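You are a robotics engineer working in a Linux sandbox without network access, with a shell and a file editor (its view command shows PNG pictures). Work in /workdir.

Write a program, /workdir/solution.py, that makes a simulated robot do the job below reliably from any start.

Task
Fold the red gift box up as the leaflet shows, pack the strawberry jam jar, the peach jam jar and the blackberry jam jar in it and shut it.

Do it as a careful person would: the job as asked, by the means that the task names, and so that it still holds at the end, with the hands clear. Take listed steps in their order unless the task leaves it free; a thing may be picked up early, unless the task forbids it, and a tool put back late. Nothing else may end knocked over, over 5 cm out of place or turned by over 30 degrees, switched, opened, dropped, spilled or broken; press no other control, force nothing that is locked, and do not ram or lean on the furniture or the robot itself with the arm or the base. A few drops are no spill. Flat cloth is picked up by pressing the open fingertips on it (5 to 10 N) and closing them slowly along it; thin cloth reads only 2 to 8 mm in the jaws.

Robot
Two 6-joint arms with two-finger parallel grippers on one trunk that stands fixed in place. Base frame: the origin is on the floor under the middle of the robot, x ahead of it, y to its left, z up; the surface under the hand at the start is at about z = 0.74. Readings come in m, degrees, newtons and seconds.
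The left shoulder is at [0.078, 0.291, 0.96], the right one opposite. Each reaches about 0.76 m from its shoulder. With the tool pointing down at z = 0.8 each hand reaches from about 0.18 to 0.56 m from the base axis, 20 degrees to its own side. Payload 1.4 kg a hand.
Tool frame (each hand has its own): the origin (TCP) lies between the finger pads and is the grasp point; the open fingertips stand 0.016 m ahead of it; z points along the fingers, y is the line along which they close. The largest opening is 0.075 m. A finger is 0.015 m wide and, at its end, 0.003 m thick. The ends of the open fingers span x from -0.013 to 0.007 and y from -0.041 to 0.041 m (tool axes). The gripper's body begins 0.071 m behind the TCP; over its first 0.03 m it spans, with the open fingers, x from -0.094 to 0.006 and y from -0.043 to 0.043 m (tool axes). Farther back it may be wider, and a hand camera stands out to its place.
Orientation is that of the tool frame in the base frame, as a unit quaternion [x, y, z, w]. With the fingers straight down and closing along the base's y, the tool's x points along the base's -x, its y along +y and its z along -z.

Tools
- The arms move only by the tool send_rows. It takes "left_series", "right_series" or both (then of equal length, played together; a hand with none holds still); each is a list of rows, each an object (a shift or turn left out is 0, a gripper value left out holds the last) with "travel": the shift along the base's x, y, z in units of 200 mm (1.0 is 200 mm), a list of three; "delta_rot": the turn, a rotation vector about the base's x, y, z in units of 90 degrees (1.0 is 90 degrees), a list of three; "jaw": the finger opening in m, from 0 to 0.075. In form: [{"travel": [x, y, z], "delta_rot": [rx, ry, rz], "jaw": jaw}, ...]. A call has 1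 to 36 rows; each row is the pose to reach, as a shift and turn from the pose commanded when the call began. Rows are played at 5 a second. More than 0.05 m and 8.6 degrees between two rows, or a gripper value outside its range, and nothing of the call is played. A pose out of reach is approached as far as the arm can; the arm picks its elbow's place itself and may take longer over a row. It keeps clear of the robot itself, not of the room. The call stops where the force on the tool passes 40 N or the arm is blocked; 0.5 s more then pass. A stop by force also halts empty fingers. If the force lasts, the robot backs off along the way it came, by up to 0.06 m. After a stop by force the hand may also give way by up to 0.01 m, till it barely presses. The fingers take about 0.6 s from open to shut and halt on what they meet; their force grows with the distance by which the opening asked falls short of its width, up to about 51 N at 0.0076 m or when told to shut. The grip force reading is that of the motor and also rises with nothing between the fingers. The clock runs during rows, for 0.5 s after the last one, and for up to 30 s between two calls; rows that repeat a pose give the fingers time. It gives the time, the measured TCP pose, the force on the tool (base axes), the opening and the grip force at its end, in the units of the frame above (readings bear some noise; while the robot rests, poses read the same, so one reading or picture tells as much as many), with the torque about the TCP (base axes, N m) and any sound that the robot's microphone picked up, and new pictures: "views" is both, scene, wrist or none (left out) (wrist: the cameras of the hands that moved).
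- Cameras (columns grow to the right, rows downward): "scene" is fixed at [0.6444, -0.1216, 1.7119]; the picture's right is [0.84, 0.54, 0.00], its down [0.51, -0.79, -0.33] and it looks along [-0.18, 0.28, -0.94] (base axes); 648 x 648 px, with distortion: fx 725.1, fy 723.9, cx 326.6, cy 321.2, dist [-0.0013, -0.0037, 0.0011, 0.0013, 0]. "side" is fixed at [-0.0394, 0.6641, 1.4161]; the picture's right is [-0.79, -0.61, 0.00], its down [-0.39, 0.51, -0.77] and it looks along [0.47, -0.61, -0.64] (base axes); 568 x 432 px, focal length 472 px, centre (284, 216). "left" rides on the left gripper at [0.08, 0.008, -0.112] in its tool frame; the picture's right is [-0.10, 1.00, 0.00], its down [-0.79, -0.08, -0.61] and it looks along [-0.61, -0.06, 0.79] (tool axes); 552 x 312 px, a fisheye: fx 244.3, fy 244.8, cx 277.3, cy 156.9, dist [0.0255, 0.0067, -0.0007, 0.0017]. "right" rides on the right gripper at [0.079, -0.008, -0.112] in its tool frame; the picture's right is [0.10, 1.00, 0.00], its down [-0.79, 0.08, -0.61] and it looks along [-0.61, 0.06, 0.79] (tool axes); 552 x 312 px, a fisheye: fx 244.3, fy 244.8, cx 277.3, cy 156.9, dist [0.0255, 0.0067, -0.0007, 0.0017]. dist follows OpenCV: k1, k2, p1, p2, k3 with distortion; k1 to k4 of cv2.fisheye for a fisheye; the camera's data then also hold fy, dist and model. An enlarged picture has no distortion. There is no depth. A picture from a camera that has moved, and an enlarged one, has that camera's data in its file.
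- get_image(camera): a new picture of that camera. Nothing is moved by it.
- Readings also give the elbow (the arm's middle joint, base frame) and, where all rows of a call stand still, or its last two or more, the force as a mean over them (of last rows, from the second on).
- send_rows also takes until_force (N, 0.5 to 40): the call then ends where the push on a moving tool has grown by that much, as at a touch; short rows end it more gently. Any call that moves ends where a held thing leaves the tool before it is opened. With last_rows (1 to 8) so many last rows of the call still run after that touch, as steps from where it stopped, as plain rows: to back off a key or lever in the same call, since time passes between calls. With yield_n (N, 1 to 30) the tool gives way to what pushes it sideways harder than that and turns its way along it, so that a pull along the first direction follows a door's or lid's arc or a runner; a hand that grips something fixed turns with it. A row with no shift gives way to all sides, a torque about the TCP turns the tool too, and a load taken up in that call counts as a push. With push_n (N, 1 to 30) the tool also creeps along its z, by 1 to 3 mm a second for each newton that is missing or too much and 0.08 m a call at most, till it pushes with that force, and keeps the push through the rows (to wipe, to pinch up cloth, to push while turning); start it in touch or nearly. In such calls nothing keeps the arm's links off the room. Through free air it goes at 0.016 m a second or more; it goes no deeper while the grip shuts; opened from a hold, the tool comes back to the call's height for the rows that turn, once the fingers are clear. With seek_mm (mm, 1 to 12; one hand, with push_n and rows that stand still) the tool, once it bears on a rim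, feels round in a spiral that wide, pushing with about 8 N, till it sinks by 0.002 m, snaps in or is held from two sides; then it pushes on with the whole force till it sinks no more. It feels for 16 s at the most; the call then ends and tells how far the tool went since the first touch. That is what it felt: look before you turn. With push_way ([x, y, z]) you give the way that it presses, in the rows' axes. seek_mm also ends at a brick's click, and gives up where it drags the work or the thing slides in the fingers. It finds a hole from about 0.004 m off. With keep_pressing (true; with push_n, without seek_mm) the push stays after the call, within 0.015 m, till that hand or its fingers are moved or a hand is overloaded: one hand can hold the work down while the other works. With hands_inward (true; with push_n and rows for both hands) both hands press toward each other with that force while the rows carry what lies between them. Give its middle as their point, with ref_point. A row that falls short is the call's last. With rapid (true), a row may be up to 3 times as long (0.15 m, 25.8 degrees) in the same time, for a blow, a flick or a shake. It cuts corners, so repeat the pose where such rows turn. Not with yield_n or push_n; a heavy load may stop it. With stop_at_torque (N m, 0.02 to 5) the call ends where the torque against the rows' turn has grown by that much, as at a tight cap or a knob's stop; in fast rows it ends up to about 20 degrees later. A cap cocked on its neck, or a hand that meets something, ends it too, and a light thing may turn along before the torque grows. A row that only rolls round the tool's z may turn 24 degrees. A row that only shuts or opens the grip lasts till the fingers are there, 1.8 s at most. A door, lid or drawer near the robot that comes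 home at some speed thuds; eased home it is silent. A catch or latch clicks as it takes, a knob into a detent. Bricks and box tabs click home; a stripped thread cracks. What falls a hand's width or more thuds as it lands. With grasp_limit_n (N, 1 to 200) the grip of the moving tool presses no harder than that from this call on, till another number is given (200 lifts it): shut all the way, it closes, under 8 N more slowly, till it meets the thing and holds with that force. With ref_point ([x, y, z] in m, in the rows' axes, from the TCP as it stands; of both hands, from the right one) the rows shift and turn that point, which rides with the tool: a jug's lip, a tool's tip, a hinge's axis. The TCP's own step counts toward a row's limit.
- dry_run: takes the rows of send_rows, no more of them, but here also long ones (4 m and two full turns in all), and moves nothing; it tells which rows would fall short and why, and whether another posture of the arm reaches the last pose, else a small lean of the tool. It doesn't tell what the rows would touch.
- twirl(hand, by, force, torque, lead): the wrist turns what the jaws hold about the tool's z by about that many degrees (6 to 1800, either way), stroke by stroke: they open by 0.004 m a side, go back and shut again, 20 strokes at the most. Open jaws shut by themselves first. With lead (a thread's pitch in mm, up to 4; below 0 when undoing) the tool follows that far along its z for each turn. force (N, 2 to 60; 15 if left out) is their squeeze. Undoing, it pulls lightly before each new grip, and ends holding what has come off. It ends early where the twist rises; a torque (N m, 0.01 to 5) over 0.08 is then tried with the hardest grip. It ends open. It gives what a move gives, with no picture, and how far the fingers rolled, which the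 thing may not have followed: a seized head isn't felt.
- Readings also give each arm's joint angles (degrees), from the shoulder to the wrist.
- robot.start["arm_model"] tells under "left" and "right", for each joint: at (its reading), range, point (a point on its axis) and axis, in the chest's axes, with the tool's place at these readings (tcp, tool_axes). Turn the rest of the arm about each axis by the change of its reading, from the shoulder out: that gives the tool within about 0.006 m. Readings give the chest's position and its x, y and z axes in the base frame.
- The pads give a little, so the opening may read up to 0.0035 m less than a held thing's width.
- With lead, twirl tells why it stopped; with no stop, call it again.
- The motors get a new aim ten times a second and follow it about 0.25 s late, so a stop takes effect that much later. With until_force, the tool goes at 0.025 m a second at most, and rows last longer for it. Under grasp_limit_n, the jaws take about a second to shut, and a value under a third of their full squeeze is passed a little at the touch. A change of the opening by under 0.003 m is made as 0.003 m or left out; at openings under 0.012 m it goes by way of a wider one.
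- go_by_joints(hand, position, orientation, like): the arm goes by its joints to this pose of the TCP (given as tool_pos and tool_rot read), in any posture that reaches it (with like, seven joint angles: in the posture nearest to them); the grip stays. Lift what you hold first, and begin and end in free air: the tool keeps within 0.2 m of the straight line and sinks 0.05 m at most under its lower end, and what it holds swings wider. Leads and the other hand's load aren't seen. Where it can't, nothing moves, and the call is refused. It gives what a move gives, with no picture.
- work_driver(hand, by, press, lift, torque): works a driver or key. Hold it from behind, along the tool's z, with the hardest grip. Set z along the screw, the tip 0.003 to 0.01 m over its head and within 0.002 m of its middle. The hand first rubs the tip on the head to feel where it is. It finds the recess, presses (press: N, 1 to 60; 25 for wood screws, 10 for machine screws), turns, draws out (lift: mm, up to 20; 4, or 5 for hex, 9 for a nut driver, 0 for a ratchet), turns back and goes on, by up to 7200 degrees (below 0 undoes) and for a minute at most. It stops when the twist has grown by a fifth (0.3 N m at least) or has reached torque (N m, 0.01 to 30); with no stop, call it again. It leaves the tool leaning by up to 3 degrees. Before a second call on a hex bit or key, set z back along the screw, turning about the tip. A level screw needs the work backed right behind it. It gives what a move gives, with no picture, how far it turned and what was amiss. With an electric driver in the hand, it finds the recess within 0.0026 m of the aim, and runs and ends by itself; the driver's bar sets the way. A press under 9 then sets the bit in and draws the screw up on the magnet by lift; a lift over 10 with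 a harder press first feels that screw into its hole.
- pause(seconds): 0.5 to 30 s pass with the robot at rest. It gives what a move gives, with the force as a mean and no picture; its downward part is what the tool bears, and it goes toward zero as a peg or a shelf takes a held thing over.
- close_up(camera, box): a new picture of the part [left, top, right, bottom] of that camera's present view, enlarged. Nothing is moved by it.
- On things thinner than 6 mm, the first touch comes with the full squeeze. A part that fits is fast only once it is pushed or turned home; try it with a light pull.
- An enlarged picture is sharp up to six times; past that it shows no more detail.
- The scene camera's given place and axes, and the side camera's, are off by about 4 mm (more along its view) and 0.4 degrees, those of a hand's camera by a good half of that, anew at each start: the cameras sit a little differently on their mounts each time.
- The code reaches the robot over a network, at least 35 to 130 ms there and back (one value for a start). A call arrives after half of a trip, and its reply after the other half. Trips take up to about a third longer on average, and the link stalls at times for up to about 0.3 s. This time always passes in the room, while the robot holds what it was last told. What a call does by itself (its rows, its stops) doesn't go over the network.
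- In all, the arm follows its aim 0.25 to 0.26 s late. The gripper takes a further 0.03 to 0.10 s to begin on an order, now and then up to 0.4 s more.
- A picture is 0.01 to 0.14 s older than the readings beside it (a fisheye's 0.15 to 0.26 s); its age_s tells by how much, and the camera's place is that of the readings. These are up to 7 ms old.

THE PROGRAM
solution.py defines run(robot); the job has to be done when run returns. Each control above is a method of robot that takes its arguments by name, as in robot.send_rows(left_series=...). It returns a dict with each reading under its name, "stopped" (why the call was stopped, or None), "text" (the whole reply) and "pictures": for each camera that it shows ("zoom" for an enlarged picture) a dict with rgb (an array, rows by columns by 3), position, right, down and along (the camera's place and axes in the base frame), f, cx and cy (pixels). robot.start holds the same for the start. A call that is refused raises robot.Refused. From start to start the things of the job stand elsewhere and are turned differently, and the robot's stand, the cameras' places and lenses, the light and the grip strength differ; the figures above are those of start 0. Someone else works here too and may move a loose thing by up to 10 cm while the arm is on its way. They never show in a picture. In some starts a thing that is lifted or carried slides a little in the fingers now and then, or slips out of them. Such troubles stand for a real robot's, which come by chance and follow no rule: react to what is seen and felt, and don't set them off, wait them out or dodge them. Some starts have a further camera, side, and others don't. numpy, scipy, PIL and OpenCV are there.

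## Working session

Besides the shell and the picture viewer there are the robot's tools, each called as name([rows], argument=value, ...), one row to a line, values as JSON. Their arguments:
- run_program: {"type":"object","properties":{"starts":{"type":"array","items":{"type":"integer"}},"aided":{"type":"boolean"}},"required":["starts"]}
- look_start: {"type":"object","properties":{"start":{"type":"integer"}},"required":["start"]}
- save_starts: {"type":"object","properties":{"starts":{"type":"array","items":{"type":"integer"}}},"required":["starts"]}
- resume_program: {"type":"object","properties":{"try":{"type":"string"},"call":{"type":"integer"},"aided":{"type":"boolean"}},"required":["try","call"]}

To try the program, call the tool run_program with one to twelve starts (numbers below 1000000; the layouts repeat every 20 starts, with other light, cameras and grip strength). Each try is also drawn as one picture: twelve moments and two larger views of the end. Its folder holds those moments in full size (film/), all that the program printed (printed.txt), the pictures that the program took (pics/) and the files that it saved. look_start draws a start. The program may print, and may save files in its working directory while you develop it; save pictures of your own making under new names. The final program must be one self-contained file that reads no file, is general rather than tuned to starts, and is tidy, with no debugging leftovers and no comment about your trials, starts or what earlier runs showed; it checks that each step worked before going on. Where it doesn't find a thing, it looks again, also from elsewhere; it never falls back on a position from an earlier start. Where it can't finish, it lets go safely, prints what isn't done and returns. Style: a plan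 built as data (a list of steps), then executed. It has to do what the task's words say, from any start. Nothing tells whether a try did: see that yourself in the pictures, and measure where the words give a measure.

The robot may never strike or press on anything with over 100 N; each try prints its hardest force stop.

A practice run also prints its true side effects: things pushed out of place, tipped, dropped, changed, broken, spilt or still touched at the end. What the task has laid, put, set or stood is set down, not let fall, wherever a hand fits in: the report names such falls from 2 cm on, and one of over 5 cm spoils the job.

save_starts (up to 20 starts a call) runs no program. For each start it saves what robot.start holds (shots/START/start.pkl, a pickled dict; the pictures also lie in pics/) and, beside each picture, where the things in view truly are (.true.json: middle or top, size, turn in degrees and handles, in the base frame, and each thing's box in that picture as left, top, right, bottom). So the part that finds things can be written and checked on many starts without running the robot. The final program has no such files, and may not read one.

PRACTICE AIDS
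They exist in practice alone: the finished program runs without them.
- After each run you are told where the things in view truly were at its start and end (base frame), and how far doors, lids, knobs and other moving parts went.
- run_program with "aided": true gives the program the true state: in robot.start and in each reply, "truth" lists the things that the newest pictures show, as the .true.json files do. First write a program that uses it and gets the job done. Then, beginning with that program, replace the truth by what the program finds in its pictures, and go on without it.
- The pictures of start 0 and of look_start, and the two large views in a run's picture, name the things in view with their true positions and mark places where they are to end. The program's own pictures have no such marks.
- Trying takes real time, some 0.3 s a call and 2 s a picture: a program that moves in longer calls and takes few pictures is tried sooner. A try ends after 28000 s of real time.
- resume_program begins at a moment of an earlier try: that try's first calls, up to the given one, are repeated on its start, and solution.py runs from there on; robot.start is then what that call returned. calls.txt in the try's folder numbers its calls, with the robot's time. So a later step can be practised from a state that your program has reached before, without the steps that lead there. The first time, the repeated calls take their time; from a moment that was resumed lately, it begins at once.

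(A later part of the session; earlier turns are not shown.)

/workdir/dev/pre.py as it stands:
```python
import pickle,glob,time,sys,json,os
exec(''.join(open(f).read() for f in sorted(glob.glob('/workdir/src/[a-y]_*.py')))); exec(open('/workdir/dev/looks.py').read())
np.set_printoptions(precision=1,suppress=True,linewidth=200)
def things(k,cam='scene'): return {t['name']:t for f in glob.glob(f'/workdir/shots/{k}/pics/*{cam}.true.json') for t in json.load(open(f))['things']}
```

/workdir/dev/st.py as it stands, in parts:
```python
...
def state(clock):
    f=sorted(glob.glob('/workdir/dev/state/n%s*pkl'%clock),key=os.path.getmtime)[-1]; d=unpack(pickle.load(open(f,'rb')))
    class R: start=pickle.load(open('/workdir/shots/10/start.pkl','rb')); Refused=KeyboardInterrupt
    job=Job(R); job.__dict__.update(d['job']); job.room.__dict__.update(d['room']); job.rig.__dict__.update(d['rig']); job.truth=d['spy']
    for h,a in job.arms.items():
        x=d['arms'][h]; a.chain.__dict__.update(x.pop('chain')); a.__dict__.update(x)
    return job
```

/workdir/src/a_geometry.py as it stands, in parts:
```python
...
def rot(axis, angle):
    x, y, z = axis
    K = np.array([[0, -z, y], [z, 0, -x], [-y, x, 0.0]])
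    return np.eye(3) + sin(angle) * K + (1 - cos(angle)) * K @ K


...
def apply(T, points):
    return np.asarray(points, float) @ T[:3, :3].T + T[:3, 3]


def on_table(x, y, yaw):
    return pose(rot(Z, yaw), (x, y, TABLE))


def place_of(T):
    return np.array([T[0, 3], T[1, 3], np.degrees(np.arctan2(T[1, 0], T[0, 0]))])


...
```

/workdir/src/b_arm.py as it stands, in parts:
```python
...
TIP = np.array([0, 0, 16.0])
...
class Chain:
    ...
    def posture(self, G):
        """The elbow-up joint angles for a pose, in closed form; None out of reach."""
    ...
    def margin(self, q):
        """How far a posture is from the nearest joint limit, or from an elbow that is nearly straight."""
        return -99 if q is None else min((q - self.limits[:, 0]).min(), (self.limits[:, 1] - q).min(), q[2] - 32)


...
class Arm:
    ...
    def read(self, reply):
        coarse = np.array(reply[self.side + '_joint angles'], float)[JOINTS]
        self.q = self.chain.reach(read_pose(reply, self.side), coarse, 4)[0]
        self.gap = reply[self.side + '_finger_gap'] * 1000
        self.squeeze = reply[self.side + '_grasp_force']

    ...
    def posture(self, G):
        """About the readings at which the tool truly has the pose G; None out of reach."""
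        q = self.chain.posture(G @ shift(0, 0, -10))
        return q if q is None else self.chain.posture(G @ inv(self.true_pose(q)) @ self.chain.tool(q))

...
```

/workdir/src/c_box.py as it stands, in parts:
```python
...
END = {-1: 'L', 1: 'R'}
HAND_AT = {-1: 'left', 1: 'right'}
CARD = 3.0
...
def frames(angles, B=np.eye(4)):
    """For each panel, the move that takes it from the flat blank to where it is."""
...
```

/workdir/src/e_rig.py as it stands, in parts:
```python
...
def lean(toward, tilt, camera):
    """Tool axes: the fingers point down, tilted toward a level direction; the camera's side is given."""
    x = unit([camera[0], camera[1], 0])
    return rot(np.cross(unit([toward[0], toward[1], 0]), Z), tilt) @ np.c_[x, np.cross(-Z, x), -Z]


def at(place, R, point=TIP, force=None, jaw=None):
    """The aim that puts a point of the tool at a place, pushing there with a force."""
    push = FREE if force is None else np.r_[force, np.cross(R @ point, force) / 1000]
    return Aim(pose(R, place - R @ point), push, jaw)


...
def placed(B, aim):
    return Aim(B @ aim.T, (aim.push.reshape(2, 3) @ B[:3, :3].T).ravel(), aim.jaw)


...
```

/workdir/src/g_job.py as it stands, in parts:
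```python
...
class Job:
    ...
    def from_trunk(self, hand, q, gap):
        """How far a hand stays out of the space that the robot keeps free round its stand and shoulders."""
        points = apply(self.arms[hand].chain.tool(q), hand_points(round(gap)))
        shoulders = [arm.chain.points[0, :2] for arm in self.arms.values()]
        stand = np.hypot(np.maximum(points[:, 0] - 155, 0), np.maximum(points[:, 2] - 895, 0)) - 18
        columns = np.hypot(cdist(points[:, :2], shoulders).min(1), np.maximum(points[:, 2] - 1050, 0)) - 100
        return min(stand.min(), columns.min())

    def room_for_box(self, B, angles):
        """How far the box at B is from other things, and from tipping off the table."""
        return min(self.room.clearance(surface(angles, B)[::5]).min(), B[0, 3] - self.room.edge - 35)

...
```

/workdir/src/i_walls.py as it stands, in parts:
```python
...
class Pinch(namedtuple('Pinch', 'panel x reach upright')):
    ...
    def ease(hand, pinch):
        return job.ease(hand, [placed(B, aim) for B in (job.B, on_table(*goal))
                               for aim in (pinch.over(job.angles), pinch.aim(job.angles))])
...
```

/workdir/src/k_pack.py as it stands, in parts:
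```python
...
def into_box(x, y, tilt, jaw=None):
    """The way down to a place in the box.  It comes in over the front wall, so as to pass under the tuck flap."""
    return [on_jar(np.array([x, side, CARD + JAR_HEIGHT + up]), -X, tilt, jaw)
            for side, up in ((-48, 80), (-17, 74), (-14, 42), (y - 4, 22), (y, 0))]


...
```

```bash
cd /workdir; cat src/b_arm.py; cat dev/st.py; cat dev/aid.py
```

```text
# ---------------------------------------------------------------- the arms

JOINTS = [0, 1, 3, 4, 5, 6]
STIFFNESS = np.array([80, 80, 80, 10, 10, 10.0])      # of the joints, N m per radian
LINK_WEIGHTS = np.array([1.47, 0.98, 0.47, 0.4, 0.7]) * 9.81
# How far a joint trails its command: by friction, by more of it for each N m, by weight that is not made up for.
FRICTION = np.array([0.31, 0.1, 0.1, 0.6, 0.54, 0.6])
GEAR_FRICTION = np.array([0, 0.118, 0.16, 0.78, 0.9, 0.7])
DROOP = np.array([0, 0.008, 0.043, 0, 0, 0])
# What lies between a motor's reading and its link: sag per N m, free play, backlash.
SAG = np.array([0, 0.045, 0.01, 0.35, 0.2, 0.3])
PLAY = np.array([0, 0, 0, 0.15, 0.15, 0.15])
BACKLASH = np.array([0.14, 0.06, 0.02, 0.075, 0.09, 0.12])
# The unknowns of an arm: the pose of its foot, its joints' offsets, the pose of its camera.
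ERROR_MEAN = np.r_[0, 0, -1.3, 0, -0.8, 0, 0, 0.55, np.zeros(10)]
ERROR_SPREAD = np.r_[14, 6, 2, 0.25, 0.3, 0.35, 0.35, 0.15, 0.35, 2.2, 1.7, 1.6, 2.3, 1.3, 2, 0.2, 0.2, 0.2]
FREE = np.zeros(6)
TIP = np.array([0, 0, 16.0])
OPEN = 75
LINK_RADIUS = 42
LEAST_SHUT = 9.5    # the fingers may miss an order to shut that comes in small steps
MOST_GIVE = 78      # commanded much farther beyond what it presses on, an arm counts as blocked


def read_pose(reply, side):
    return pose(Rotation.from_quat(reply[side + '_tool_rot']).as_matrix(),
                np.multiply(reply[side + '_tool_pos'], 1000))


def camera_pose(picture):
    axes = np.c_[picture['right'], picture['down'], picture['along']]
    return pose(Rotation.from_matrix(axes).as_matrix(), np.multiply(picture['position'], 1000))


@lru_cache(maxsize=None)
def hand_points(gap):
    """Points on the surface of a hand, in its tool frame."""
    parts = []
    for s in (-1, 1):
        for z, y, back in (((16, -15, -32, -50, -68), (0, 0, 2, 4, 4), (-6, -38, -55, -94, -94)),
                           ((16, -10, -32, -50, -68), (2.5, 7, 18, 27, 27), (-6, -32, -55, -94, -94))):
            for t in (0, 0.33, 0.67, 1):
                parts.append(np.c_[6 + t * (np.array(back) - 6), s * (gap / 2 + np.array(y)), z])
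    rack = max(44, 65 - gap / 2)
    for z, front, back, y in ((-64, 6, -94, 44), (-86, 6, -94, 44), (-68, -5, -85, rack), (-86, -5, -85, rack)):
        parts.append([(front, y, z), (front, -y, z), (back, -y, z), (back, y, z), (front, y, z)])
    parts += [[(-44 + 29 * cos(a), 29 * sin(a), z) for z in (-86, -200)] for a in range(0, 360, 60)]
    parts.append([(-15, 0, -123), (75, 0, -123)])
    parts += [[(85 + x, y, -121 + z) for y in (-19, 19)] for x, z in ((15, 0), (-15, 0), (0, 15), (0, -15))]
    return np.vstack([polyline(part, 13) for part in parts])


class Chain:
    """The kinematics of one arm, as its motors read."""

    def __init__(self, start, side):
        model = start['arm_model'][side]
        chest = pose(np.array(start['chest axes']).T, np.multiply(start['chest position'], 1000))
        self.q0 = np.array(model['at'])[JOINTS]
        self.limits = np.array(model['range'])[JOINTS]
        self.points = apply(chest, np.array(model['point'])[JOINTS] * 1000)
        self.axes = unit(np.array(model['axis'])[JOINTS] @ chest[:3, :3].T)
        axes = Rotation.from_matrix(chest[:3, :3] @ np.array(model['tool_axes']).T).as_matrix()
        self.T0 = pose(axes, apply(chest, np.multiply(model['tcp'], 1000)))

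    def links(self, q):
        """The tool's pose and each joint's place and axis."""
        R, p, points, axes = np.eye(3), np.zeros(3), [], []
        for point, axis, angle in zip(self.points, self.axes, q - self.q0):
            points.append(R @ point + p)
            axes.append(R @ axis)
            Q = rot(axis, angle)
            p, R = p + R @ (point - Q @ point), R @ Q
        return pose(R, p) @ self.T0, np.array(points), np.array(axes)

    def tool(self, q):
        return self.links(q)[0]

    def jacobian(self, q):
        """The tool's pose and its motion (m, radians) for a radian of each joint."""
        T, points, axes = self.links(q)
        return T, np.vstack([np.cross(axes, T[:3, 3] - points).T / 1000, axes.T])

    def load(self, q, push=FREE):
        """Joint torques (N m) from the arm's weight, less those of a push by the tool."""
        T, P, axes = self.links(q)
        centres = np.array([(P[1] + P[2]) / 2, (P[2] + P[3]) / 2, (P[3] + P[4]) / 2, P[5],
                            apply(T, [-35, 0, -110])])
        torque = np.zeros(6)
        for j in range(1, 6):
            lever = LINK_WEIGHTS[j - 1:] @ (centres[j - 1:] - P[j]) / 1000
            torque[j] = axes[j, 1] * lever[0] - axes[j, 0] * lever[1]
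        return torque - self.jacobian(q)[1].T @ push if push.any() else torque

    def reach(self, G, q, rounds=30):
        """Joint angles near q that give the pose G, and by how much they miss it."""
        weight = np.array([1, 1, 1, 0.2, 0.2, 0.2])
        for _ in range(rounds):
            T, J = self.jacobian(q)
            miss = weight * np.r_[(G[:3, 3] - T[:3, 3]) / 1000, np.radians(turn_of(G[:3, :3] @ T[:3, :3].T))]
            if norm(miss) < 2e-5:
                break
            J = J * weight[:, None]
            step = np.degrees(np.linalg.solve(J.T @ J + 1e-5 * np.eye(6), J.T @ miss))
            q = np.clip(q + step * min(1, 25 / (max(abs(step)) + 1e-9)), *self.limits.T)
        return q, norm(miss) * 1000

    def posture(self, G):
        """The elbow-up joint angles for a pose, in closed form; None out of reach."""
        P, A = self.points, self.axes
        out0 = np.cross(A[1], Z)
        out0 *= np.sign(out0 @ (P[3] - P[0]))
        across0, z0, z = np.cross(Z, out0), self.T0[:3, 2], G[:3, 2]
        wrist0 = P[5] + A[5] * ((P[4] - P[5]) @ A[5])
        wrist = apply(G @ inv(self.T0), wrist0)
        out = unit((wrist - P[0]) * [1, 1, 0])

        def plane(v, way):
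            return complex(v @ way, -v[2])
        upper, fore, last = (plane(v, out0) for v in (P[2] - P[1], P[3] - P[2], wrist0 - P[3]))
        hand = plane(z, out) / (abs(plane(z, out)) + 1e-12) * abs(last)
        span = plane(wrist - P[0], out) - plane(P[1] - P[0], out0) - hand
        k = (abs(upper) ** 2 + abs(span) ** 2 - abs(fore) ** 2) / (2 * abs(upper) * abs(span))
        if abs(k) >= 1:
            return None
        elbow = span / abs(span) * abs(upper) * np.exp(-1j * np.arccos(k))
        t = np.angle([elbow / upper, (span - elbow) / fore, hand / last])
        change = np.degrees([np.arctan2(out @ across0, out @ out0), t[0], t[1] - t[0], t[2] - t[1],
                             np.arcsin(z0 @ across0) - np.arcsin(np.clip(z @ np.cross(Z, out), -1, 1)), 0])
        sign = np.sign((A * [Z, across0, across0, across0, np.cross(across0, wrist0 - P[3]), z0]).sum(1))
        change *= sign
        rest = self.tool(self.q0 + change)[:3, :3].T @ G[:3, :3]
        change[5] = sign[5] * np.degrees(np.arctan2(rest[1, 0], rest[0, 0]))
        middle = self.limits.mean(1)
        return (self.q0 + change - middle + 180) % 360 - 180 + middle

    def margin(self, q):
        """How far a posture is from the nearest joint limit, or from an elbow that is nearly straight."""
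        return -99 if q is None else min((q - self.limits[:, 0]).min(), (self.limits[:, 1] - q).min(), q[2] - 32)


Row = namedtuple('Row', 'command q way push jaw')


class Arm:
    """One arm: where its tool truly is, and what to command to get it somewhere."""

    def __init__(self, start, side):
        self.side, self.chain = side, Chain(start, side)
        self.errors = ERROR_MEAN
        self.mount = inv(read_pose(start, side)) @ camera_pose(start['pictures'][side])
        self.read(start)
        self.row = Row(read_pose(start, side), self.q, np.zeros(6), FREE, OPEN)
        self.bias, self.cargo = np.zeros(6), np.zeros((0, 3))

    def read(self, reply):
        coarse = np.array(reply[self.side + '_joint angles'], float)[JOINTS]
        self.q = self.chain.reach(read_pose(reply, self.side), coarse, 4)[0]
        self.gap = reply[self.side + '_finger_gap'] * 1000
        self.squeeze = reply[self.side + '_grasp_force']

    def true_pose(self, q, way=0.0, push=FREE, errors=None):
        """The tool's true pose at readings q; way tells how each joint last turned."""
        e = self.errors if errors is None else errors
        load = self.chain.load(q, push)
        bent = q + e[6:12] + SAG * (load - [0, 8, 5, 0, 0, 0]) + PLAY * np.tanh(load / 0.1) - BACKLASH * way
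        foot = shift(self.chain.points[0])
        return foot @ twist(e[:6]) @ inv(foot) @ self.chain.tool(bent)

    def camera(self, q, way, push=FREE, errors=None):
        e = self.errors if errors is None else errors
        return self.true_pose(q, way, push, e) @ twist(e[12:]) @ self.mount

    @property
    def now(self):
        return self.true_pose(self.q, self.row.way, self.row.push)

    @property
    def aim(self):
        return self.true_pose(self.row.q, self.row.way, self.row.push)

    def posture(self, G):
        """About the readings at which the tool truly has the pose G; None out of reach."""
        q = self.chain.posture(G @ shift(0, 0, -10))
        return q if q is None else self.chain.posture(G @ inv(self.true_pose(q)) @ self.chain.tool(q))

    def solve(self, G, q, way=0.0, push=FREE):
        """The readings near q at which the tool truly has the pose G."""
        for _ in range(3):
            q, miss = self.chain.reach(G @ inv(self.true_pose(q, way, push)) @ self.chain.tool(q), q)
        if miss > 3:
            raise Trouble(f'out of the {self.side} arm\'s reach')
        return q

    def make_row(self, q, way, push, jaw):
        """Command beyond q by what joint friction and the wanted push take up."""
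        load = self.chain.load(q, push)
        lag = way * (FRICTION + GEAR_FRICTION * abs(load)) - DROOP * load
        T, J = self.chain.jacobian(q)
        give = np.degrees(J.T @ push / STIFFNESS)
        give *= min(1, MOST_GIVE / (apart(T, self.chain.tool(q + give))[0] + 1e-9))
        return Row(self.chain.tool(q + lag + give + self.bias), q, way, push, jaw)

    def body(self, q, gap):
        """Points on the hand and what it carries, and points along the middle of the links."""
        joints = self.chain.links(q)[1]
        links = np.vstack([np.linspace(a, b, 8) for a, b in zip(joints[1:5], joints[2:6])])
        return apply(self.true_pose(q), np.vstack([hand_points(round(gap)), self.cargo])), links


# offline: job=state(clock) restores a marked state
exec(open('/workdir/dev/pre.py').read())
_src=open('/workdir/dev/aid.py').read(); exec(_src[_src.index('def pack('):_src.index('def mark(')])
def state(clock):
    f=sorted(glob.glob('/workdir/dev/state/n%s*pkl'%clock),key=os.path.getmtime)[-1]; d=unpack(pickle.load(open(f,'rb')))
    class R: start=pickle.load(open('/workdir/shots/10/start.pkl','rb')); Refused=KeyboardInterrupt
    job=Job(R); job.__dict__.update(d['job']); job.room.__dict__.update(d['room']); job.rig.__dict__.update(d['rig']); job.truth=d['spy']
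    for h,a in job.arms.items():
        x=d['arms'][h]; a.chain.__dict__.update(x.pop('chain')); a.__dict__.update(x)
    return job
# ---- development harness: truth instead of pictures, a log of every call, saved states for resuming
import pickle, os, sys, inspect
TN={'front wall':'front','back wall':'back','lid':'lid','tuck flap':'tuck'}
for e,w in (('L','left'),('R','right')):
    TN.update({f'{w} front ear':'front ear'+e,f'{w} back ear':'back ear'+e,f'{w} lid wing':'wing'+e,f'{w} outer wall':'outer'+e,f'{w} wall top':'top'+e,f'{w} inner wall':'inner'+e})
class Spy:
    def __init__(s,robot):
        s.r=robot; s.start=robot.start; s.Refused=robot.Refused; s.n=0; s.ang={}; s.B=None; s.jars={}; s.z=(0,0); s.clock=0; s.job=None; s.log=open('log.txt','w'); s.shown={}; s.k=0; s.step=0; s.D=None; s.fresh={}; s.see(robot.start)
    def see(s,r):
        s.clock=r.get('clock',s.clock)
        for t in r.get('truth',[]):
            n=t['name']
            if n=='red gift box': s.B0=on_table(t['centre'][0]*1e3,t['centre'][1]*1e3,t['yaw']); s.B=None if s.D is None else s.D@s.B0; s.z=(t['centre'][2]*1e3-741,t['tilt'])
            elif n[13:] in TN: s.ang[TN[n[13:]]]=t['now']; s.fresh[TN[n[13:]]]=s.n
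            elif 'jam' in n and s.D is not None: s.jars[n.split()[0]]=(apply(s.D,np.array(t['centre'])*1e3+JAR_HEIGHT/2*Z),t['tilt'])
    def __getattr__(s,name):
        f=getattr(s.r,name)
        def call(**k):
            r=f(**k); s.n+=1; s.see(r); s.last=r
            odd={x:r[x] for x in r if not x.startswith(('left_','right_','chest','arm_m')) and x not in ('text','clock','pictures','truth','stops so far') and 'joints allow' not in x and r[x]}
            if odd: s.say('   !!',str(odd)[:230])
            return r
        return call
    def say(s,*a): print(*a,file=s.log,flush=True)
    def report(s,hands):
        if any(f.function=='calibrate' for f in inspect.stack(0)): return
        job=s.job; st=[f for f in inspect.stack(0)[2:] if f.function not in ('move','play','<module>','run','main','_run_code','_run_module_as_main','swing','grip','perform','_perform','work_through','go')]
        name='/'.join(f.function for f in st[:2][::-1]); i=lambda v:','.join('%.0f'%x for x in v); out=[f'{s.n} {s.clock:.0f}s {name}']
        B=s.B if s.B is not None else job.B
        if B is not None and job.B is not None:
            for h in hands:
                a=job.arms[h]; out.append(f"{h[0]}({i(apply(inv(B)@a.now,TIP))}) e({i(B[:3,:3].T@(apply(a.now,TIP)-apply(a.aim,TIP)))}) g{a.gap:.1f}"+(f" S{s.last[h+'_grasp_force']:.0f}" if a.gap>a.row.jaw+2 else '')+(f" r({i(B[:3,:3].T@w)})" if abs(w:=turn_of(a.now[:3,:3]@a.aim[:3,:3].T)).max()>2.5 else ''))
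            for k,v in s.ang.items():
                if abs(v-s.shown.get(k,0))>0.9: out.append(f'{k.replace(" ","")}={v:.0f}'); s.shown[k]=v
            d=np.r_[place_of(inv(job.B)@B),s.z]
            if abs(d).max()>1.6: out.append('box '+i(d))
            for k,(p,t) in s.jars.items():
                if norm(p-s.shown.get(k,p))>1.5: out.append(f'{k[:5]}({i(apply(inv(B),p))})t{t}')
                if k not in s.shown or norm(p-s.shown[k])>1.5: s.shown[k]=p
        s.say(*out)
def spy_on(job):
    spy=job.robot; spy.job=job
_play=Rig.play
def play(self,plans,*a,**k):
    try: return _play(self,plans,*a,**k)
    finally: self.robot.report(list(plans))
Rig.play=play
SAVE=True
_Job=Job.__init__
def job_init(s,robot): _Job(s,robot); getattr(robot,"r",robot).job=s
Job.__init__=job_init
_Fit=Fit.__init__
def fit_init(self,views,place,angles,doubts,former): self.given=(place,dict(angles),doubts,former); _Fit(self,views,place,angles,doubts,former); Fit.last=self
Fit.__init__=fit_init
_look=Job.look
def look(job):
    spy=job.robot; n=spy.n
    try: _look(job)
    finally:
        F=Fit.last
        if spy.D is None and job.B is not None: spy.D=job.B@inv(spy.B0); spy.B=job.B
        if spy.B is not None:
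            e=place_of(inv(spy.B)@F.B); bad={k:v-spy.ang.get(k,0) for k,v in F.angles.items() if spy.fresh.get(k,0)>n and abs(v-spy.ang.get(k,0))>(12 if k[:3] in ('top','inn') and 'top'+k[-1] in F.angles else 6)}
            odd=bad or abs(e).max()>3 or F.share<.64 or spy.n-n>2
            if odd: spy.say('   LOOK',spy.n,e.round(1),'%.2f'%F.share,*[f'{k}:{spy.ang.get(k,0):.0f}{v:+.0f}' for k,v in bad.items()],'calls',spy.n-n)
            if SAVE and (odd or len(job.angles)>2): pickle.dump(dict(views=[({**v.picture,'rgb':cv2.imencode('.jpg',v.picture['rgb'],[cv2.IMWRITE_JPEG_QUALITY,97,cv2.IMWRITE_JPEG_SAMPLING_FACTOR,cv2.IMWRITE_JPEG_SAMPLING_FACTOR_444])[1]},v.T) for v in F.views],guess=F.given,masks=[np.packbits(v.evidence!=0) for v in F.views],B=spy.B,ang=dict(spy.ang),fresh=[k for k in spy.ang if spy.fresh.get(k,0)>n],jars=dict(spy.jars),step=spy.step),open('look%03d.pkl'%spy.n,'wb'))
Job.look=look
_find_lid=find_lid
def find_lid(view,name,around,reach):
    p=_find_lid(view,name,around,reach); spy=SPY[0]
    if name in spy.jars: spy.say('   LID',name,reach,view.picture.get('model'),None if p is None else (p-spy.jars[name][0]).round(1))
    return p
SPY=[None]; STOP=[]
class Halt(BaseException): pass
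_perform=perform
def perform(job,step):
    spy=job.robot; spy.job=job; SPY[0]=spy; spy.step=[k for k,st in enumerate(PLAN) if any(step is x for x in st)][0]
    if any(w in step.what if isinstance(w,str) else w==spy.step for w in STOP): raise Halt
    spy.say('##',spy.step,step.what,job.B is not None and place_of(job.B).round())
    def action(*a):
        try: step.action(*a)
        except Trouble as t:
            import traceback; where='/'.join(f'{f.name}' for f in traceback.extract_tb(t.__traceback__)[1:]); spy.say('TROUBLE',t,where); snap(job,'trouble'); raise
    _perform(job,step._replace(action=action))
    if not is_finished(job,step): spy.say('UNFINISHED',{k:round(v) for k,v in job.angles.items()})
    if spy.step>0 or 'left' in step.what: mark(job)
def go(job,first=0):
    try:
        for k in range(first,len(PLAN)):
            if left:=work_through(job,PLAN[k]): job.robot.say('GIVE UP'); return give_up(job,left[:1])
        job.robot.say('FINISHED'); print('finished')
    except Halt: pass
    finally: snap(job,'end',half=130)
def snap(job,name,camera='scene',half=190):
    spy=job.robot; spy.k+=1; v=View(spy.get_image(camera=camera)['pictures'][camera]); rgb=v.picture['rgb']
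    if half and job.B is not None:
        u=v.project(apply(job.B,[0,20,50]))[0]; w=half*v.picture['f']/norm(v.T[:3,3]-job.B[:3,3]); size=np.array(rgb.shape[1::-1])-1
        rgb=spy.close_up(camera=camera,box=[int(x) for x in (*np.clip(u-w,0,size),*np.clip(u+w,0,size))])['pictures']['zoom']['rgb']
    cv2.imwrite(f'p{spy.n:03d}_{name}_{camera}.png',rgb[...,::-1])
def key(r): return '/workdir/dev/state/n%.1f_%.0f.pkl'%(r['clock'],sum(r['left_joint angles'])+sum(r['right_joint angles']))
def pack(x):
    if isinstance(x,tuple) and hasattr(x,'_fields'): return ('NT',type(x).__name__,[pack(v) for v in x])
    if isinstance(x,dict): return {k:pack(v) for k,v in x.items()}
    return [pack(v) for v in x] if isinstance(x,list) else x
def unpack(x):
    if isinstance(x,tuple) and len(x)==3 and isinstance(x[0],str) and x[0]=='NT': return globals()[x[1]](*list(map(unpack,x[2]))[:len(globals()[x[1]]._fields)])
    if isinstance(x,dict): return {k:unpack(v) for k,v in x.items()}
    return [unpack(v) for v in x] if isinstance(x,list) else x
def mark(job,name=''):
    spy=job.robot; r=spy.pause(seconds=0.5)
    arms={h:{**a.__dict__,'chain':a.chain.__dict__} for h,a in job.arms.items()}
    d=dict(job={k:v for k,v in job.__dict__.items() if k not in ('robot','rig','room','arms','so_far_so_good')},room=job.room.__dict__,arms=arms,rig={k:v for k,v in job.rig.__dict__.items() if k not in ('robot','arms')},spy={k:getattr(spy,k) for k in 'n ang B B0 D jars shown step'.split()})
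    pickle.dump(pack(d),open(key(r),'wb')); spy.say('MARK',name,spy.n,r['clock'])
def restore(robot,file=None):
    spy=Spy(robot); d=unpack(pickle.load(open(file or key(robot.start),'rb'))); spy.__dict__.update(d['spy'])
    spy.start=pickle.load(open('/workdir/shots/10/start.pkl','rb')); job=Job(spy); job.__dict__.update(d['job']); job.room.__dict__.update(d['room']); job.rig.__dict__.update(d['rig'])
    for h,a in job.arms.items():
        x=d['arms'][h]; a.chain.__dict__.update(x.pop('chain')); a.__dict__.update(x); a.__dict__.setdefault('squeeze',0)
    spy.job=job; SPY[0]=spy; job.so_far_so_good=lambda:True; return job
```

```bash
cd /workdir; cat > /tmp/t1.py <<'E'
exec(open('/workdir/dev/st.py').read())
job=state('85'+os.environ.get('C','')); print(place_of(job.B))
def on_tuck_edge(e,lid,tuck,psi,c,gap=0,x=58):
    T=frames({'back':90,'lid':lid,'tuck':tuck})['tuck']
    return at(apply(T,(e*x,203.6,CARD/2)),rot(X,lid+tuck)@lean(-e*X,psi,c*e*X),TIP+6*X,jaw=gap)
for B in (on_table(385,100,-90),on_table(400,130,-110)):
  print(place_of(B))
  for e in END:
   arm=job.arms[HAND_AT[e]]
   for c in (1,-1):
    for psi in (60,75,90):
        out=[]
        for l,t in ((0,15),(5,60),(8,110)):
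            T=B@on_tuck_edge(e,l,t,psi,c).T; q=arm.posture(T)
            out.append('None' if q is None else f'{q[2:].round().astype(int)} m{arm.chain.margin(q):.0f} tr{job.from_trunk(arm.side,q,0):.0f}')
        print(e,c,psi,*out,sep=' | ')
E
C=0.4 python3 /tmp/t1.py; grep -n "^## 8" -A40 runs/086_start13/log.txt | cut -c1-200 | head -50
```

```text
[417.  125.8 -85.4]
[385. 100. -90.]
-1 | 1 | 60 | [118  31  31 -87] m29 tr177 | [163 -61  32 -88] m12 tr86 | [ 144 -163   32  -89] m-75 tr68
-1 | 1 | 75 | [ 113   45   16 -106] m12 tr175 | [ 152  -40   11 -104] m9 tr104 | [ 136 -166   11  -72] m-78 tr93
-1 | 1 | 90 | [ 91 122   9 169] m-51 tr170 | [106 109  10 118] m-21 tr119 | [104 102  10  65] m-14 tr114
-1 | -1 | 60 | [113  32  30  77] m28 tr178 | [142 -49  23  82] m21 tr101 | [ 133 -148   24  103] m-60 tr84
-1 | -1 | 75 | [104  46  16  59] m14 tr181 | [126 -21   9  63] m7 tr118 | [ 119 -152    9  121] m-64 tr104
-1 | -1 | 90 | [ 77 117   8 -11] m-29 tr183 | [ 71 124   8 -61] m-36 tr140 | [  75  126    8 -114] m-38 tr133
1 | 1 | 60 | [111  -3  47 -43] m45 tr183 | [142 -66  69 -69] m22 tr96 | [ 130 -123   69 -106] m-35 tr84
1 | 1 | 75 | [119 -31  33 -34] m31 tr184 | [140 -75  47 -68] m13 tr112 | [ 131 -114   47 -108] m-26 tr111
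1 | 1 | 90 | [123 -73  23 -11] m15 tr186 | [133 -86  27 -61] m2 tr133 | [ 130  -95   27 -114] m-7 tr132
1 | -1 | 60 | [116 -14  41 129] m-11 tr188 | [132 -66  55 107] m11 tr114 | [ 127 -113   55   78] m-25 tr96
1 | -1 | 75 | [117 -42  29 142] m-24 tr193 | [122 -70  36 109] m9 tr131 | [120 -97  37  75] m-9 tr118
1 | -1 | 90 | [111 -83  22 169] m-51 tr200 | [108 -77  21 119] m-1 tr157 | [111 -73  21  66] m15 tr146
[ 400.  130. -110.]
-1 | 1 | 60 | [  79   82   33 -131] m-13 tr222 | [ 121   36   13 -161] m-43 tr146 | [103 166  15 -15] m-78 tr135
-1 | 1 | 75 | [  62  113   26 -160] m-42 tr228 | [ 90 104  19 137] m-19 tr164 | [ 81 132  20  44] m-44 tr157
-1 | 1 | 90 | [ 45 147  28 168] m-59 tr234 | [ 68 131  31 118] m-43 tr187 | [ 66 126  31  65] m-38 tr184
-1 | -1 | 60 | [66 83 35 41] m5 tr240 | [93 47 14 15] m12 tr163 | [  81 -174   15  169] m-86 tr148
-1 | -1 | 75 | [ 43 113  28  18] m-25 tr245 | [ 47 118  16 -39] m-30 tr191 | [  42  164   17 -140] m-76 tr182
-1 | -1 | 90 | None | None | None
1 | 1 | 60 | [119 -17  71 -24] m56 tr154 | [136 -62 102 -62] m26 tr55 | [ 124 -116  102 -115] m-28 tr35
1 | 1 | 75 | [130 -46  61 -20] m42 tr150 | [140 -77  81 -63] m11 tr68 | [ 132 -111   82 -113] m-23 tr60
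1 | 1 | 90 | [134 -79  53 -12] m9 tr149 | [139 -90  60 -62] m-2 tr98 | [ 136 -100   60 -115] m-12 tr95
1 | -1 | 60 | [131 -37  65 152] m-34 tr149 | [140 -74  87 115] m3 tr90 | [ 134 -115   87   69] m-27 tr72
1 | -1 | 75 | [132 -66  56 158] m-40 tr152 | [134 -82  66 115] m3 tr97 | [ 133 -101   67   69] m-13 tr81
1 | -1 | 90 | [125 -93  50 168] m-50 tr161 | [123 -88  48 118] m-0 tr110 | [127 -83  48  65] m5 tr98
141:## 8 shut the lid [417. 126. -85.]
142-471 857s approach/travel l(-41,93,203) e(2,-1,-1) g62.1 box 0,-3,-1,0,0
143-474 858s action/shut_lid l(2,86,182) e(-1,-3,-2) g62.1 box 1,-3,-1,0,0
144-475 864s action/shut_lid l(1,24,130) e(-4,12,-0) g62.4 back=91 lid=38 tuck=22 box 0,-5,0,0,0 black(-50,-7,38)t0
145-476 865s shut_lid/settle l(1,20,126) e(-3,8,-4) g62.4 lid=41 box 0,-5,0,0,0
146-477 866s shut_lid/settle l(1,19,126) e(-3,7,-3) g62.1 box 0,-5,0,0,0
147-478 867s shut_lid/settle l(3,15,127) e(-2,3,-2) g62.1 box 0,-5,0,2,2 straw(46,-8,40)t2 peach(-1,-10,38)t2 black(-50,-7,40)t2
148-479 870s action/shut_lid l(-0,-28,92) e(-5,-29,-14) g38.9 r(-7,1,-0) lid=71 box 0,-5,0,0,0 straw(46,-8,38)t0 black(-51,-8,38)t0
149-480 873s action/shut_lid l(-2,-48,59) e(-6,-27,-17) g38.6 r(-7,1,-2) front=91 lid=86 wingR=102 tuck=43 box 1,2,1,0,0 straw(47,-10,38)t0 peach(-0,-12,38)t0 black(-50,-10,38)t0
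150-481 874s shut_lid/settle l(-3,-51,64) e(-4,-12,-12) g38.9 r(-3,1,-0) tuck=33 box 2,19,2,0,0 straw(47,-10,38)t0 peach(1,-12,38)t0 black(-51,-10,38)t0
151-482 875s shut_lid/settle l(-3,-51,64) e(-5,-10,-12) g38.9 r(-3,1,-0) box 2,19,2,0,0
152-483 876s shut_lid/settle l(-4,-50,65) e(-6,-8,-10) g38.9 tuck=32 box 3,21,2,0,0 straw(48,-10,38)t0 black(-51,-10,38)t0
153-484 879s action/shut_lid l(-6,-54,74) e(-7,0,-8) g58.9 lid=79 tuck=24 box 3,22,1,0,0
154-485 882s action/shut_lid l(-5,-56,64) e(-6,2,2) g58.6 lid=87 tuck=16 box 3,22,1,0,0
155-486 884s action/shut_lid l(5,-48,101) e(7,14,7) g0.0 r(3,-1,-0) topR=87 lid=66 tuck=23 box 4,30,2,0,0 straw(48,-10,38)t0 peach(0,-14,38)t0 black(-51,-12,38)t0
156-487 887s action/shut_lid l(2,-52,64) e(4,11,1) g0.0 r(3,-0,-0) lid=87 wingR=101 box 4,31,2,0,0
157-488 889s action/shut_lid l(5,-45,131) e(7,18,7) g0.0 r(4,-1,-0) wingL=97 lid=53 box 4,31,2,0,0
158-MARK  489 890.2
159:## 8 take the hands away [417. 126. -85.]
160-490 896s park/travel l(-438,-167,225) e(0,0,1) g0.0 box 4,31,2,0,0
161-MARK  492 897.8
162:## 8 move the box to where the hands can work on it [451. 124. -82.]
163-493 905s approach/travel l(18,-45,102) e(2,-3,1) g30.0 lid=64 box -0,-3,-1,0,0
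164-496 907s bring/take l(22,-44,73) e(0,0,4) g30.0 lid=82 box -0,-3,0,0,0
165-497 908s take/settle l(23,-44,70) e(1,1,1) g30.0 lid=84 box -0,-3,0,0,0
166-498 910s bring/take l(25,-44,62) e(-12,1,25) g29.7 lid=88 tuck=9
167-499 912s take/pinch l(28,-41,63) e(1,11,25) g0.0 wingL=96 tuck=8 box 9,5,0,0,0 straw(47,-12,38)t0 peach(-1,-16,38)t0 black(-52,-13,38)t0
168-TROUBLE the left fingers shut to 0.0 mm bring/take/pinch/expect
169-502 914s recover/let_go l(12,-44,90) e(7,8,2) g0.0 lid=72 tuck=16 box 8,5,0,0,0
170-503 915s let_go/release r(624,-313,226) e(3,-0,2) g72.9 box 8,5,0,0,0
171-UNFINISHED {'front': 91, 'tuck': 18, 'back': 91, 'lid': 72, 'innerR': 96, 'innerL': 96, 'back earR': 90, 'front earR': 90, 'outerR': 91, 'topR': 84, 'back earL': 90, 'front earL': 90, 'outerL': 89
172-MARK  506 916.8
173:## 8 move the box to where the hands can work on it [459. 117. -82.]
174-507 918s approach/travel l(18,-39,105) e(3,3,4) g30.0 lid=64 tuck=18 box 1,-2,-0,0,0
175-510 920s bring/take l(22,-43,73) e(0,1,4) g30.0 lid=82 tuck=19 box 1,-2,-0,0,0
176-511 922s take/settle l(22,-43,70) e(0,1,1) g30.0 lid=84 box 1,-2,-0,0,0
177-512 923s bring/take l(24,-43,63) e(-12,1,25) g29.7 lid=88 tuck=10 box 1,-2,-0,0,0
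178-513 926s take/pinch l(27,-40,63) e(0,11,25) g0.0 tuck=9 box 9,5,1,0,0 straw(47,-12,38)t0 peach(-2,-16,38)t0 black(-53,-12,38)t0
179-TROUBLE the left fingers shut to 0.0 mm bring/take/pinch/expect
180-516 927s recover/let_go l(10,-46,88) e(5,5,1) g0.0 lid=74 tuck=16 box 9,5,-0,0,0
181-UNFINISHED {'front': 91, 'tuck': 15, 'back': 92, 'lid': 73, 'innerR': 96, 'innerL': 96, 'back earR': 90, 'front earR': 90, 'outerR': 91, 'topR': 84, 'back earL': 90, 'front earL': 90, 'outerL': 89
182-MARK  519 928.8
183:## 8 move the box to where the hands can work on it [468. 110. -82.]
184-520 930s approach/travel l(16,-39,104) e(1,3,2) g30.0 lid=64 tuck=18 box 1,-3,0,0,0
185-523 932s bring/take l(21,-43,73) e(-0,2,4) g30.0 lid=82 tuck=19
186-524 933s take/settle l(21,-42,72) e(0,2,3) g30.0
187-525 934s take/settle l(21,-43,71) e(0,1,1) g30.0 lid=83
188-526 936s bring/take l(23,-43,62) e(-13,2,25) g29.7 lid=88 tuck=12
189-527 939s take/pinch l(28,-41,63) e(0,11,26) g0.0 wingL=95 tuck=10 box 9,5,0,0,0 straw(46,-13,38)t0 peach(-2,-18,38)t0 black(-53,-14,38)t0
190-TROUBLE the left fingers shut to 0.0 mm bring/take/pinch/expect
```

```bash
cd /workdir; sed -n 75,141p runs/086_start13/log.txt | cut -c1-190
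```

```text
## 6 take the peach jam jar [413. 120. -85.]
400 721s take_jar/travel r(204,11,73) e(1,2,0) g57.8 box -0,-2,-1,0,0
   LID peach 120 fisheye [ 1.6 -0.2  0.5]
402 723s action/take_jar r(206,10,18) e(-0,1,0) g57.8 box -0,-2,-1,0,0
403 725s take_jar/pinch r(206,10,18) e(0,1,-0) g40.8 S27 box -0,-2,-1,0,0
404 727s action/take_jar r(205,12,74) e(-1,3,1) g40.8 S26 box -0,-2,-1,0,0 peach(205,11,96)t0
MARK  405 727.9
## 6 stand the peach jam jar in the box [413. 120. -85.]
406 731s approach/travel r(6,-46,92) e(-1,-2,-6) g40.8 S27 box -0,-2,-1,0,0 peach(4,-49,112)t1
409 734s action/set_jar r(-0,-13,60) e(-1,1,1) g40.8 S27 box -1,-0,-2,0,0 peach(-2,-14,80)t0
410 737s action/set_jar r(-4,2,26) e(-10,5,11) g40.8 S26 box -1,-0,-2,1,0 straw(46,-9,38)t0 peach(-6,1,46)t2
411 738s set_jar/settle r(-5,1,25) e(-8,4,9) g40.8 S26 box -0,1,-2,1,0
412 739s set_jar/settle r(-3,-0,24) e(-6,3,8) g40.8 S26 box -0,1,-2,1,1 peach(-4,-1,46)t2
413 740s set_jar/settle r(-1,-4,20) e(-4,-0,4) g40.8 S26 box 1,2,-3,3,3 straw(47,-7,40)t3 peach(-3,-5,42)t1
414 741s set_jar/drop_off r(-2,-3,20) e(-4,0,4) g48.6 lid=-0 box 1,2,-3,1,1 peach(-2,-5,38)t1
415 744s set_jar/drop_off r(12,-49,85) e(9,-2,-12) g48.9 topL=83 lid=1 box 3,-2,-2,0,0 straw(47,-8,38)t0 peach(0,-10,38)t0
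   LID peach 75 fisheye [0.7 1.8 0.5]
   LID strawberry 75 fisheye [-0.1  1.9  0.5]
MARK  419 745.8
## 6 take the blackberry jam jar [414. 118. -86.]
420 751s take_jar/travel r(207,89,71) e(-0,-0,-2) g57.8 box 0,-3,-1,0,0
   LID blackberry 120 fisheye [4.6 2.7 0.5]
422 753s action/take_jar r(206,90,18) e(-0,1,-0) g57.8 box 0,-3,-1,0,0
423 756s take_jar/pinch r(206,91,17) e(-0,1,-1) g40.8 S26 box 0,-3,-1,0,0
424 757s action/take_jar r(206,92,75) e(1,2,2) g40.8 S26 box 0,-3,-1,0,0 black(209,88,96)t0
MARK  425 758.2
## 6 stand the blackberry jam jar in the box [414. 118. -86.]
426 763s approach/travel r(-43,-50,88) e(3,-5,-10) g40.8 S26 box 0,-3,-1,0,0 black(-41,-50,108)t2
429 766s action/set_jar r(-54,-10,60) e(-2,2,1) g40.8 S26 tuck=19 box 0,-3,-1,0,0 black(-51,-10,80)t0
430 769s action/set_jar r(-57,3,29) e(-9,5,14) g40.8 S26 box 0,-2,-1,1,0 black(-54,2,50)t2
431 770s set_jar/settle r(-57,3,28) e(-9,4,12) g40.8 S26 box 0,-2,-1,1,0
432 771s set_jar/settle r(-56,4,26) e(-8,5,10) g40.8 S26 box 0,-2,-1,2,2 straw(47,-8,40)t2 peach(0,-9,40)t2 black(-53,4,48)t2
433 772s set_jar/settle r(-55,4,25) e(-7,5,9) g40.8 S26 box 0,-2,-1,3,3
434 774s set_jar/drop_off r(-56,1,24) e(-7,3,8) g48.6 box 1,-1,-1,3,3 straw(46,-7,40)t3 black(-54,3,40)t3
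435 777s set_jar/drop_off r(-43,-47,86) e(6,-1,-11) g48.6 box 1,-2,0,0,0 straw(46,-9,38)t0 peach(0,-10,38)t0 black(-50,-7,38)t0
   LID peach 75 fisheye [0.5 1.7 0.5]
   LID blackberry 75 fisheye [0.3 1.7 0.5]
   LID strawberry 75 fisheye None
MARK  439 778.2
## 7 fold the right lid wing [414. 117. -85.]
440 782s stand_by/travel r(215,14,149) e(1,2,-0) g48.6 box 0,-2,-0,0,0
441 789s approach/travel l(-137,47,127) e(2,-0,-0) g44.0 box 0,-2,-0,0,0
444 792s fold_wing/hold_lid l(-64,47,92) e(0,-1,-1) g44.0 box 0,-2,-0,0,0
445 794s fold_wing/hold_lid l(-64,47,92) e(1,-1,-1) g13.8 box 0,-2,-0,0,0
446 797s hold_lid/pinch l(-64,48,92) e(1,-1,-1) g2.4 S28 box -0,-3,-0,1,0 black(-49,-7,38)t0
447 799s fold_wing/hold_lid l(-64,49,92) e(1,-0,-1) g2.4 S28 lid=-0 box -0,-3,-0,0,0
448 803s approach/travel r(154,100,128) e(1,3,0) g45.6 box -0,-3,-0,0,0
451 804s fold_wing/press_wing r(115,89,104) e(-0,-4,-2) g45.6 box -0,-3,-0,0,0
452 809s fold_wing/press_wing r(57,43,99) e(6,-5,-7) g17.0 wingL=0 wingR=150 box -0,-4,-1,0,0
453 810s fold_wing/press_wing r(56,47,99) e(7,-3,-7) g8.1 wingR=168 box -0,-4,-1,1,0 straw(46,-7,38)t0 peach(-1,-9,38)t0
454 812s press_wing/pinch r(57,48,100) e(7,-2,-6) g5.7 S12 wingR=172 box -1,-4,-1,1,0
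MARK  455 813.1
## 7 fold the left lid wing [414. 116. -85.]
456 817s approach/let_go l(-145,48,133) e(0,1,1) g40.2 tuck=16 box -4,-4,-2,1,0 straw(47,-7,38)t0 peach(1,-9,38)t0 black(-49,-6,38)t0
457 818s approach/travel l(-154,90,129) e(0,2,-1) g46.2 box -4,-4,-2,1,0
460 820s fold_wing/press_wing l(-116,90,106) e(1,-1,1) g46.2 box 0,-3,-1,1,0
461 826s fold_wing/press_wing l(-54,45,104) e(-3,1,-2) g17.3 wingL=158 box -1,-3,-1,0,0 straw(46,-8,38)t0 peach(-1,-10,38)t0 black(-50,-7,38)t0
462 826s fold_wing/press_wing l(-54,47,104) e(-4,1,-2) g7.6 wingL=172 tuck=12 box -1,-3,-2,0,0
463 828s press_wing/pinch l(-53,47,104) e(-4,2,-2) g6.5 S13 tuck=11 box -1,-2,-1,0,0
MARK  464 829.0
## 7 let go of the wings [412. 121. -86.]
465 832s clear_hands/let_go l(-138,42,132) e(0,2,1) g48.3 wingL=98 tuck=15 box -2,-1,-2,0,0 straw(47,-8,38)t0 peach(-0,-10,38)t0 black(-49,-7,38)t0
466 836s clear_hands/let_go r(144,41,131) e(1,1,0) g47.8 wingR=104 box -5,2,0,0,0 straw(47,-7,38)t0 peach(-1,-10,38)t0 black(-50,-8,38)t0
467 843s park/travel l(-426,-155,225) e(-0,1,1) g48.3 lid=1 box -5,2,0,0,0
468 849s park/travel r(652,-227,224) e(0,-1,0) g47.8 box -5,2,0,0,0
MARK  470 850.4
## 8 shut the lid [417. 126. -85.]
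```

```bash
cd /workdir; sed -n 58,75p runs/086_start13/log.txt | cut -c1-190; cat > /tmp/t2.py <<'E'
exec(open('/workdir/dev/st.py').read())
for c in ('698.6','727.9','758.2'):
    job=state(c); print(job.jar.name,job.jar.tilt)
for B in (job.B,on_table(385,100,-90),on_table(370,110,-100),on_table(350,120,-110),on_table(370,120,-120),on_table(350,130,-135)):
    print(place_of(B).round(), 'room',round(job.room_for_box(B,job.angles)))
    for x in (46,0,-46): print('  ',x,[round(job.ease('right',[placed(B,a) for a in into_box(x,0,t)[::4]])) for t in (10,15,20,25,30,35,40,45)])
E
python3 /tmp/t2.py; ls runs/086_start13/ runs/086_start13/film
```

```text
   LID strawberry 120 fisheye [ 1.6 -1.1  0.5]
382 694s action/take_jar r(196,-68,19) e(-1,2,0) g57.8 box 0,-3,-0,0,0
383 696s take_jar/pinch r(197,-69,18) e(-1,1,-0) g40.8 S27 box 0,-3,-0,0,0
384 698s action/take_jar r(196,-68,74) e(-1,2,1) g40.8 S27 box 0,-3,-0,0,0 straw(195,-68,96)t0
MARK  385 698.6
## 6 stand the strawberry jam jar in the box [413. 121. -84.]
386 702s approach/travel r(53,-46,95) e(1,-3,-3) g40.8 S27 box 0,-3,-0,0,0 straw(50,-48,114)t1
   LOOK 388 [-0.3  3.   0.2] 0.82 calls 2
389 705s action/set_jar r(51,-11,59) e(0,0,-0) g40.8 S27 tuck=20 box 0,-3,-0,0,0 straw(49,-12,80)t0
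390 707s action/set_jar r(45,6,25) e(-5,7,9) g40.8 S27 box 0,-2,-0,3,3 straw(43,6,46)t2
391 708s set_jar/settle r(45,6,22) e(-5,6,7) g40.8 S27 lid=4 box 0,-2,-0,5,5 straw(44,4,44)t2
392 709s set_jar/settle r(45,5,22) e(-5,6,7) g40.8 S27 box 0,-2,-0,4,5
393 710s set_jar/settle r(46,5,22) e(-5,5,7) g40.8 S26 box 0,-2,-0,4,5
394 712s set_jar/drop_off r(46,3,21) e(-4,5,6) g48.6 box 1,-1,-0,4,5 straw(44,4,42)t5
395 715s set_jar/drop_off r(56,-49,87) e(5,-5,-10) g48.6 lid=2 box 0,-3,-1,0,0 straw(46,-9,38)t0
   LID strawberry 75 fisheye [-1.  -2.2  0.5]
MARK  399 716.5
## 6 take the peach jam jar [413. 120. -85.]
strawberry 20
peach 25
blackberry 35
[414. 118. -86.] room 45
   46 [11, 22, 30, 37, 43, 49, 39, 26]
   0 [-99, -11, 11, 22, 30, 38, 39, 26]
   -46 [-99, -99, -99, -12, 11, 22, 31, 30]
[385. 100. -90.] room 30
   46 [31, 38, 44, 51, 54, 51, 39, 26]
   0 [12, 24, 33, 41, 48, 51, 39, 26]
   -46 [-99, -99, 11, 24, 33, 41, 41, 26]
[ 370.  110. -100.] room 35
   46 [32, 40, 48, 56, 63, 51, 39, 26]
   0 [14, 27, 37, 46, 53, 51, 39, 26]
   -46 [-99, -99, 13, 26, 36, 45, 42, 28]
[ 350.  120. -110.] room 40
   46 [32, 41, 49, 54, 48, 45, 41, 30]
   0 [12, 27, 38, 47, 56, 51, 39, 27]
   -46 [-99, -99, 11, 26, 38, 47, 47, 32]
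[ 370.  120. -120.] room 40
   46 [28, 38, 47, 50, 42, 38, 36, 35]
   0 [-15, 15, 29, 40, 49, 53, 40, 28]
   -46 [-99, -99, -99, 15, 29, 40, 49, 35]
[ 350.  130. -135.] room 56
   46 [22, 34, 30, 18, 4, -11, -13, -13]
   0 [-99, 4, 22, 34, 27, 20, 17, 16]
   -46 [-99, -99, -99, 4, 21, 33, 43, 48]
runs/086_start13/:
calls.txt
film
film.png
log.txt
look330.pkl
look337.pkl
look354.pkl
look378.pkl
look388.pkl
look397.pkl
look408.pkl
look417.pkl
look428.pkl
look437.pkl
look443.pkl
look450.pkl
look459.pkl
look469.pkl
look473.pkl
look491.pkl
look495.pkl
look505.pkl
look509.pkl
look518.pkl
look522.pkl
look532.pkl
look536.pkl
look545.pkl
look549.pkl
look558.pkl
look562.pkl
p501_trouble_scene.png
p515_trouble_scene.png
p529_trouble_scene.png
p542_trouble_scene.png
p555_trouble_scene.png
p565_end_scene.png
pics
printed.txt
solution.py

runs/086_start13/film:
00_585s.png
01_616s.png
02_685s.png
03_723s.png
04_763s.png
05_849s.png
06_896s.png
07_926s.png
08_939s.png
09_950s.png
10_974s.png
11_974s.png
```

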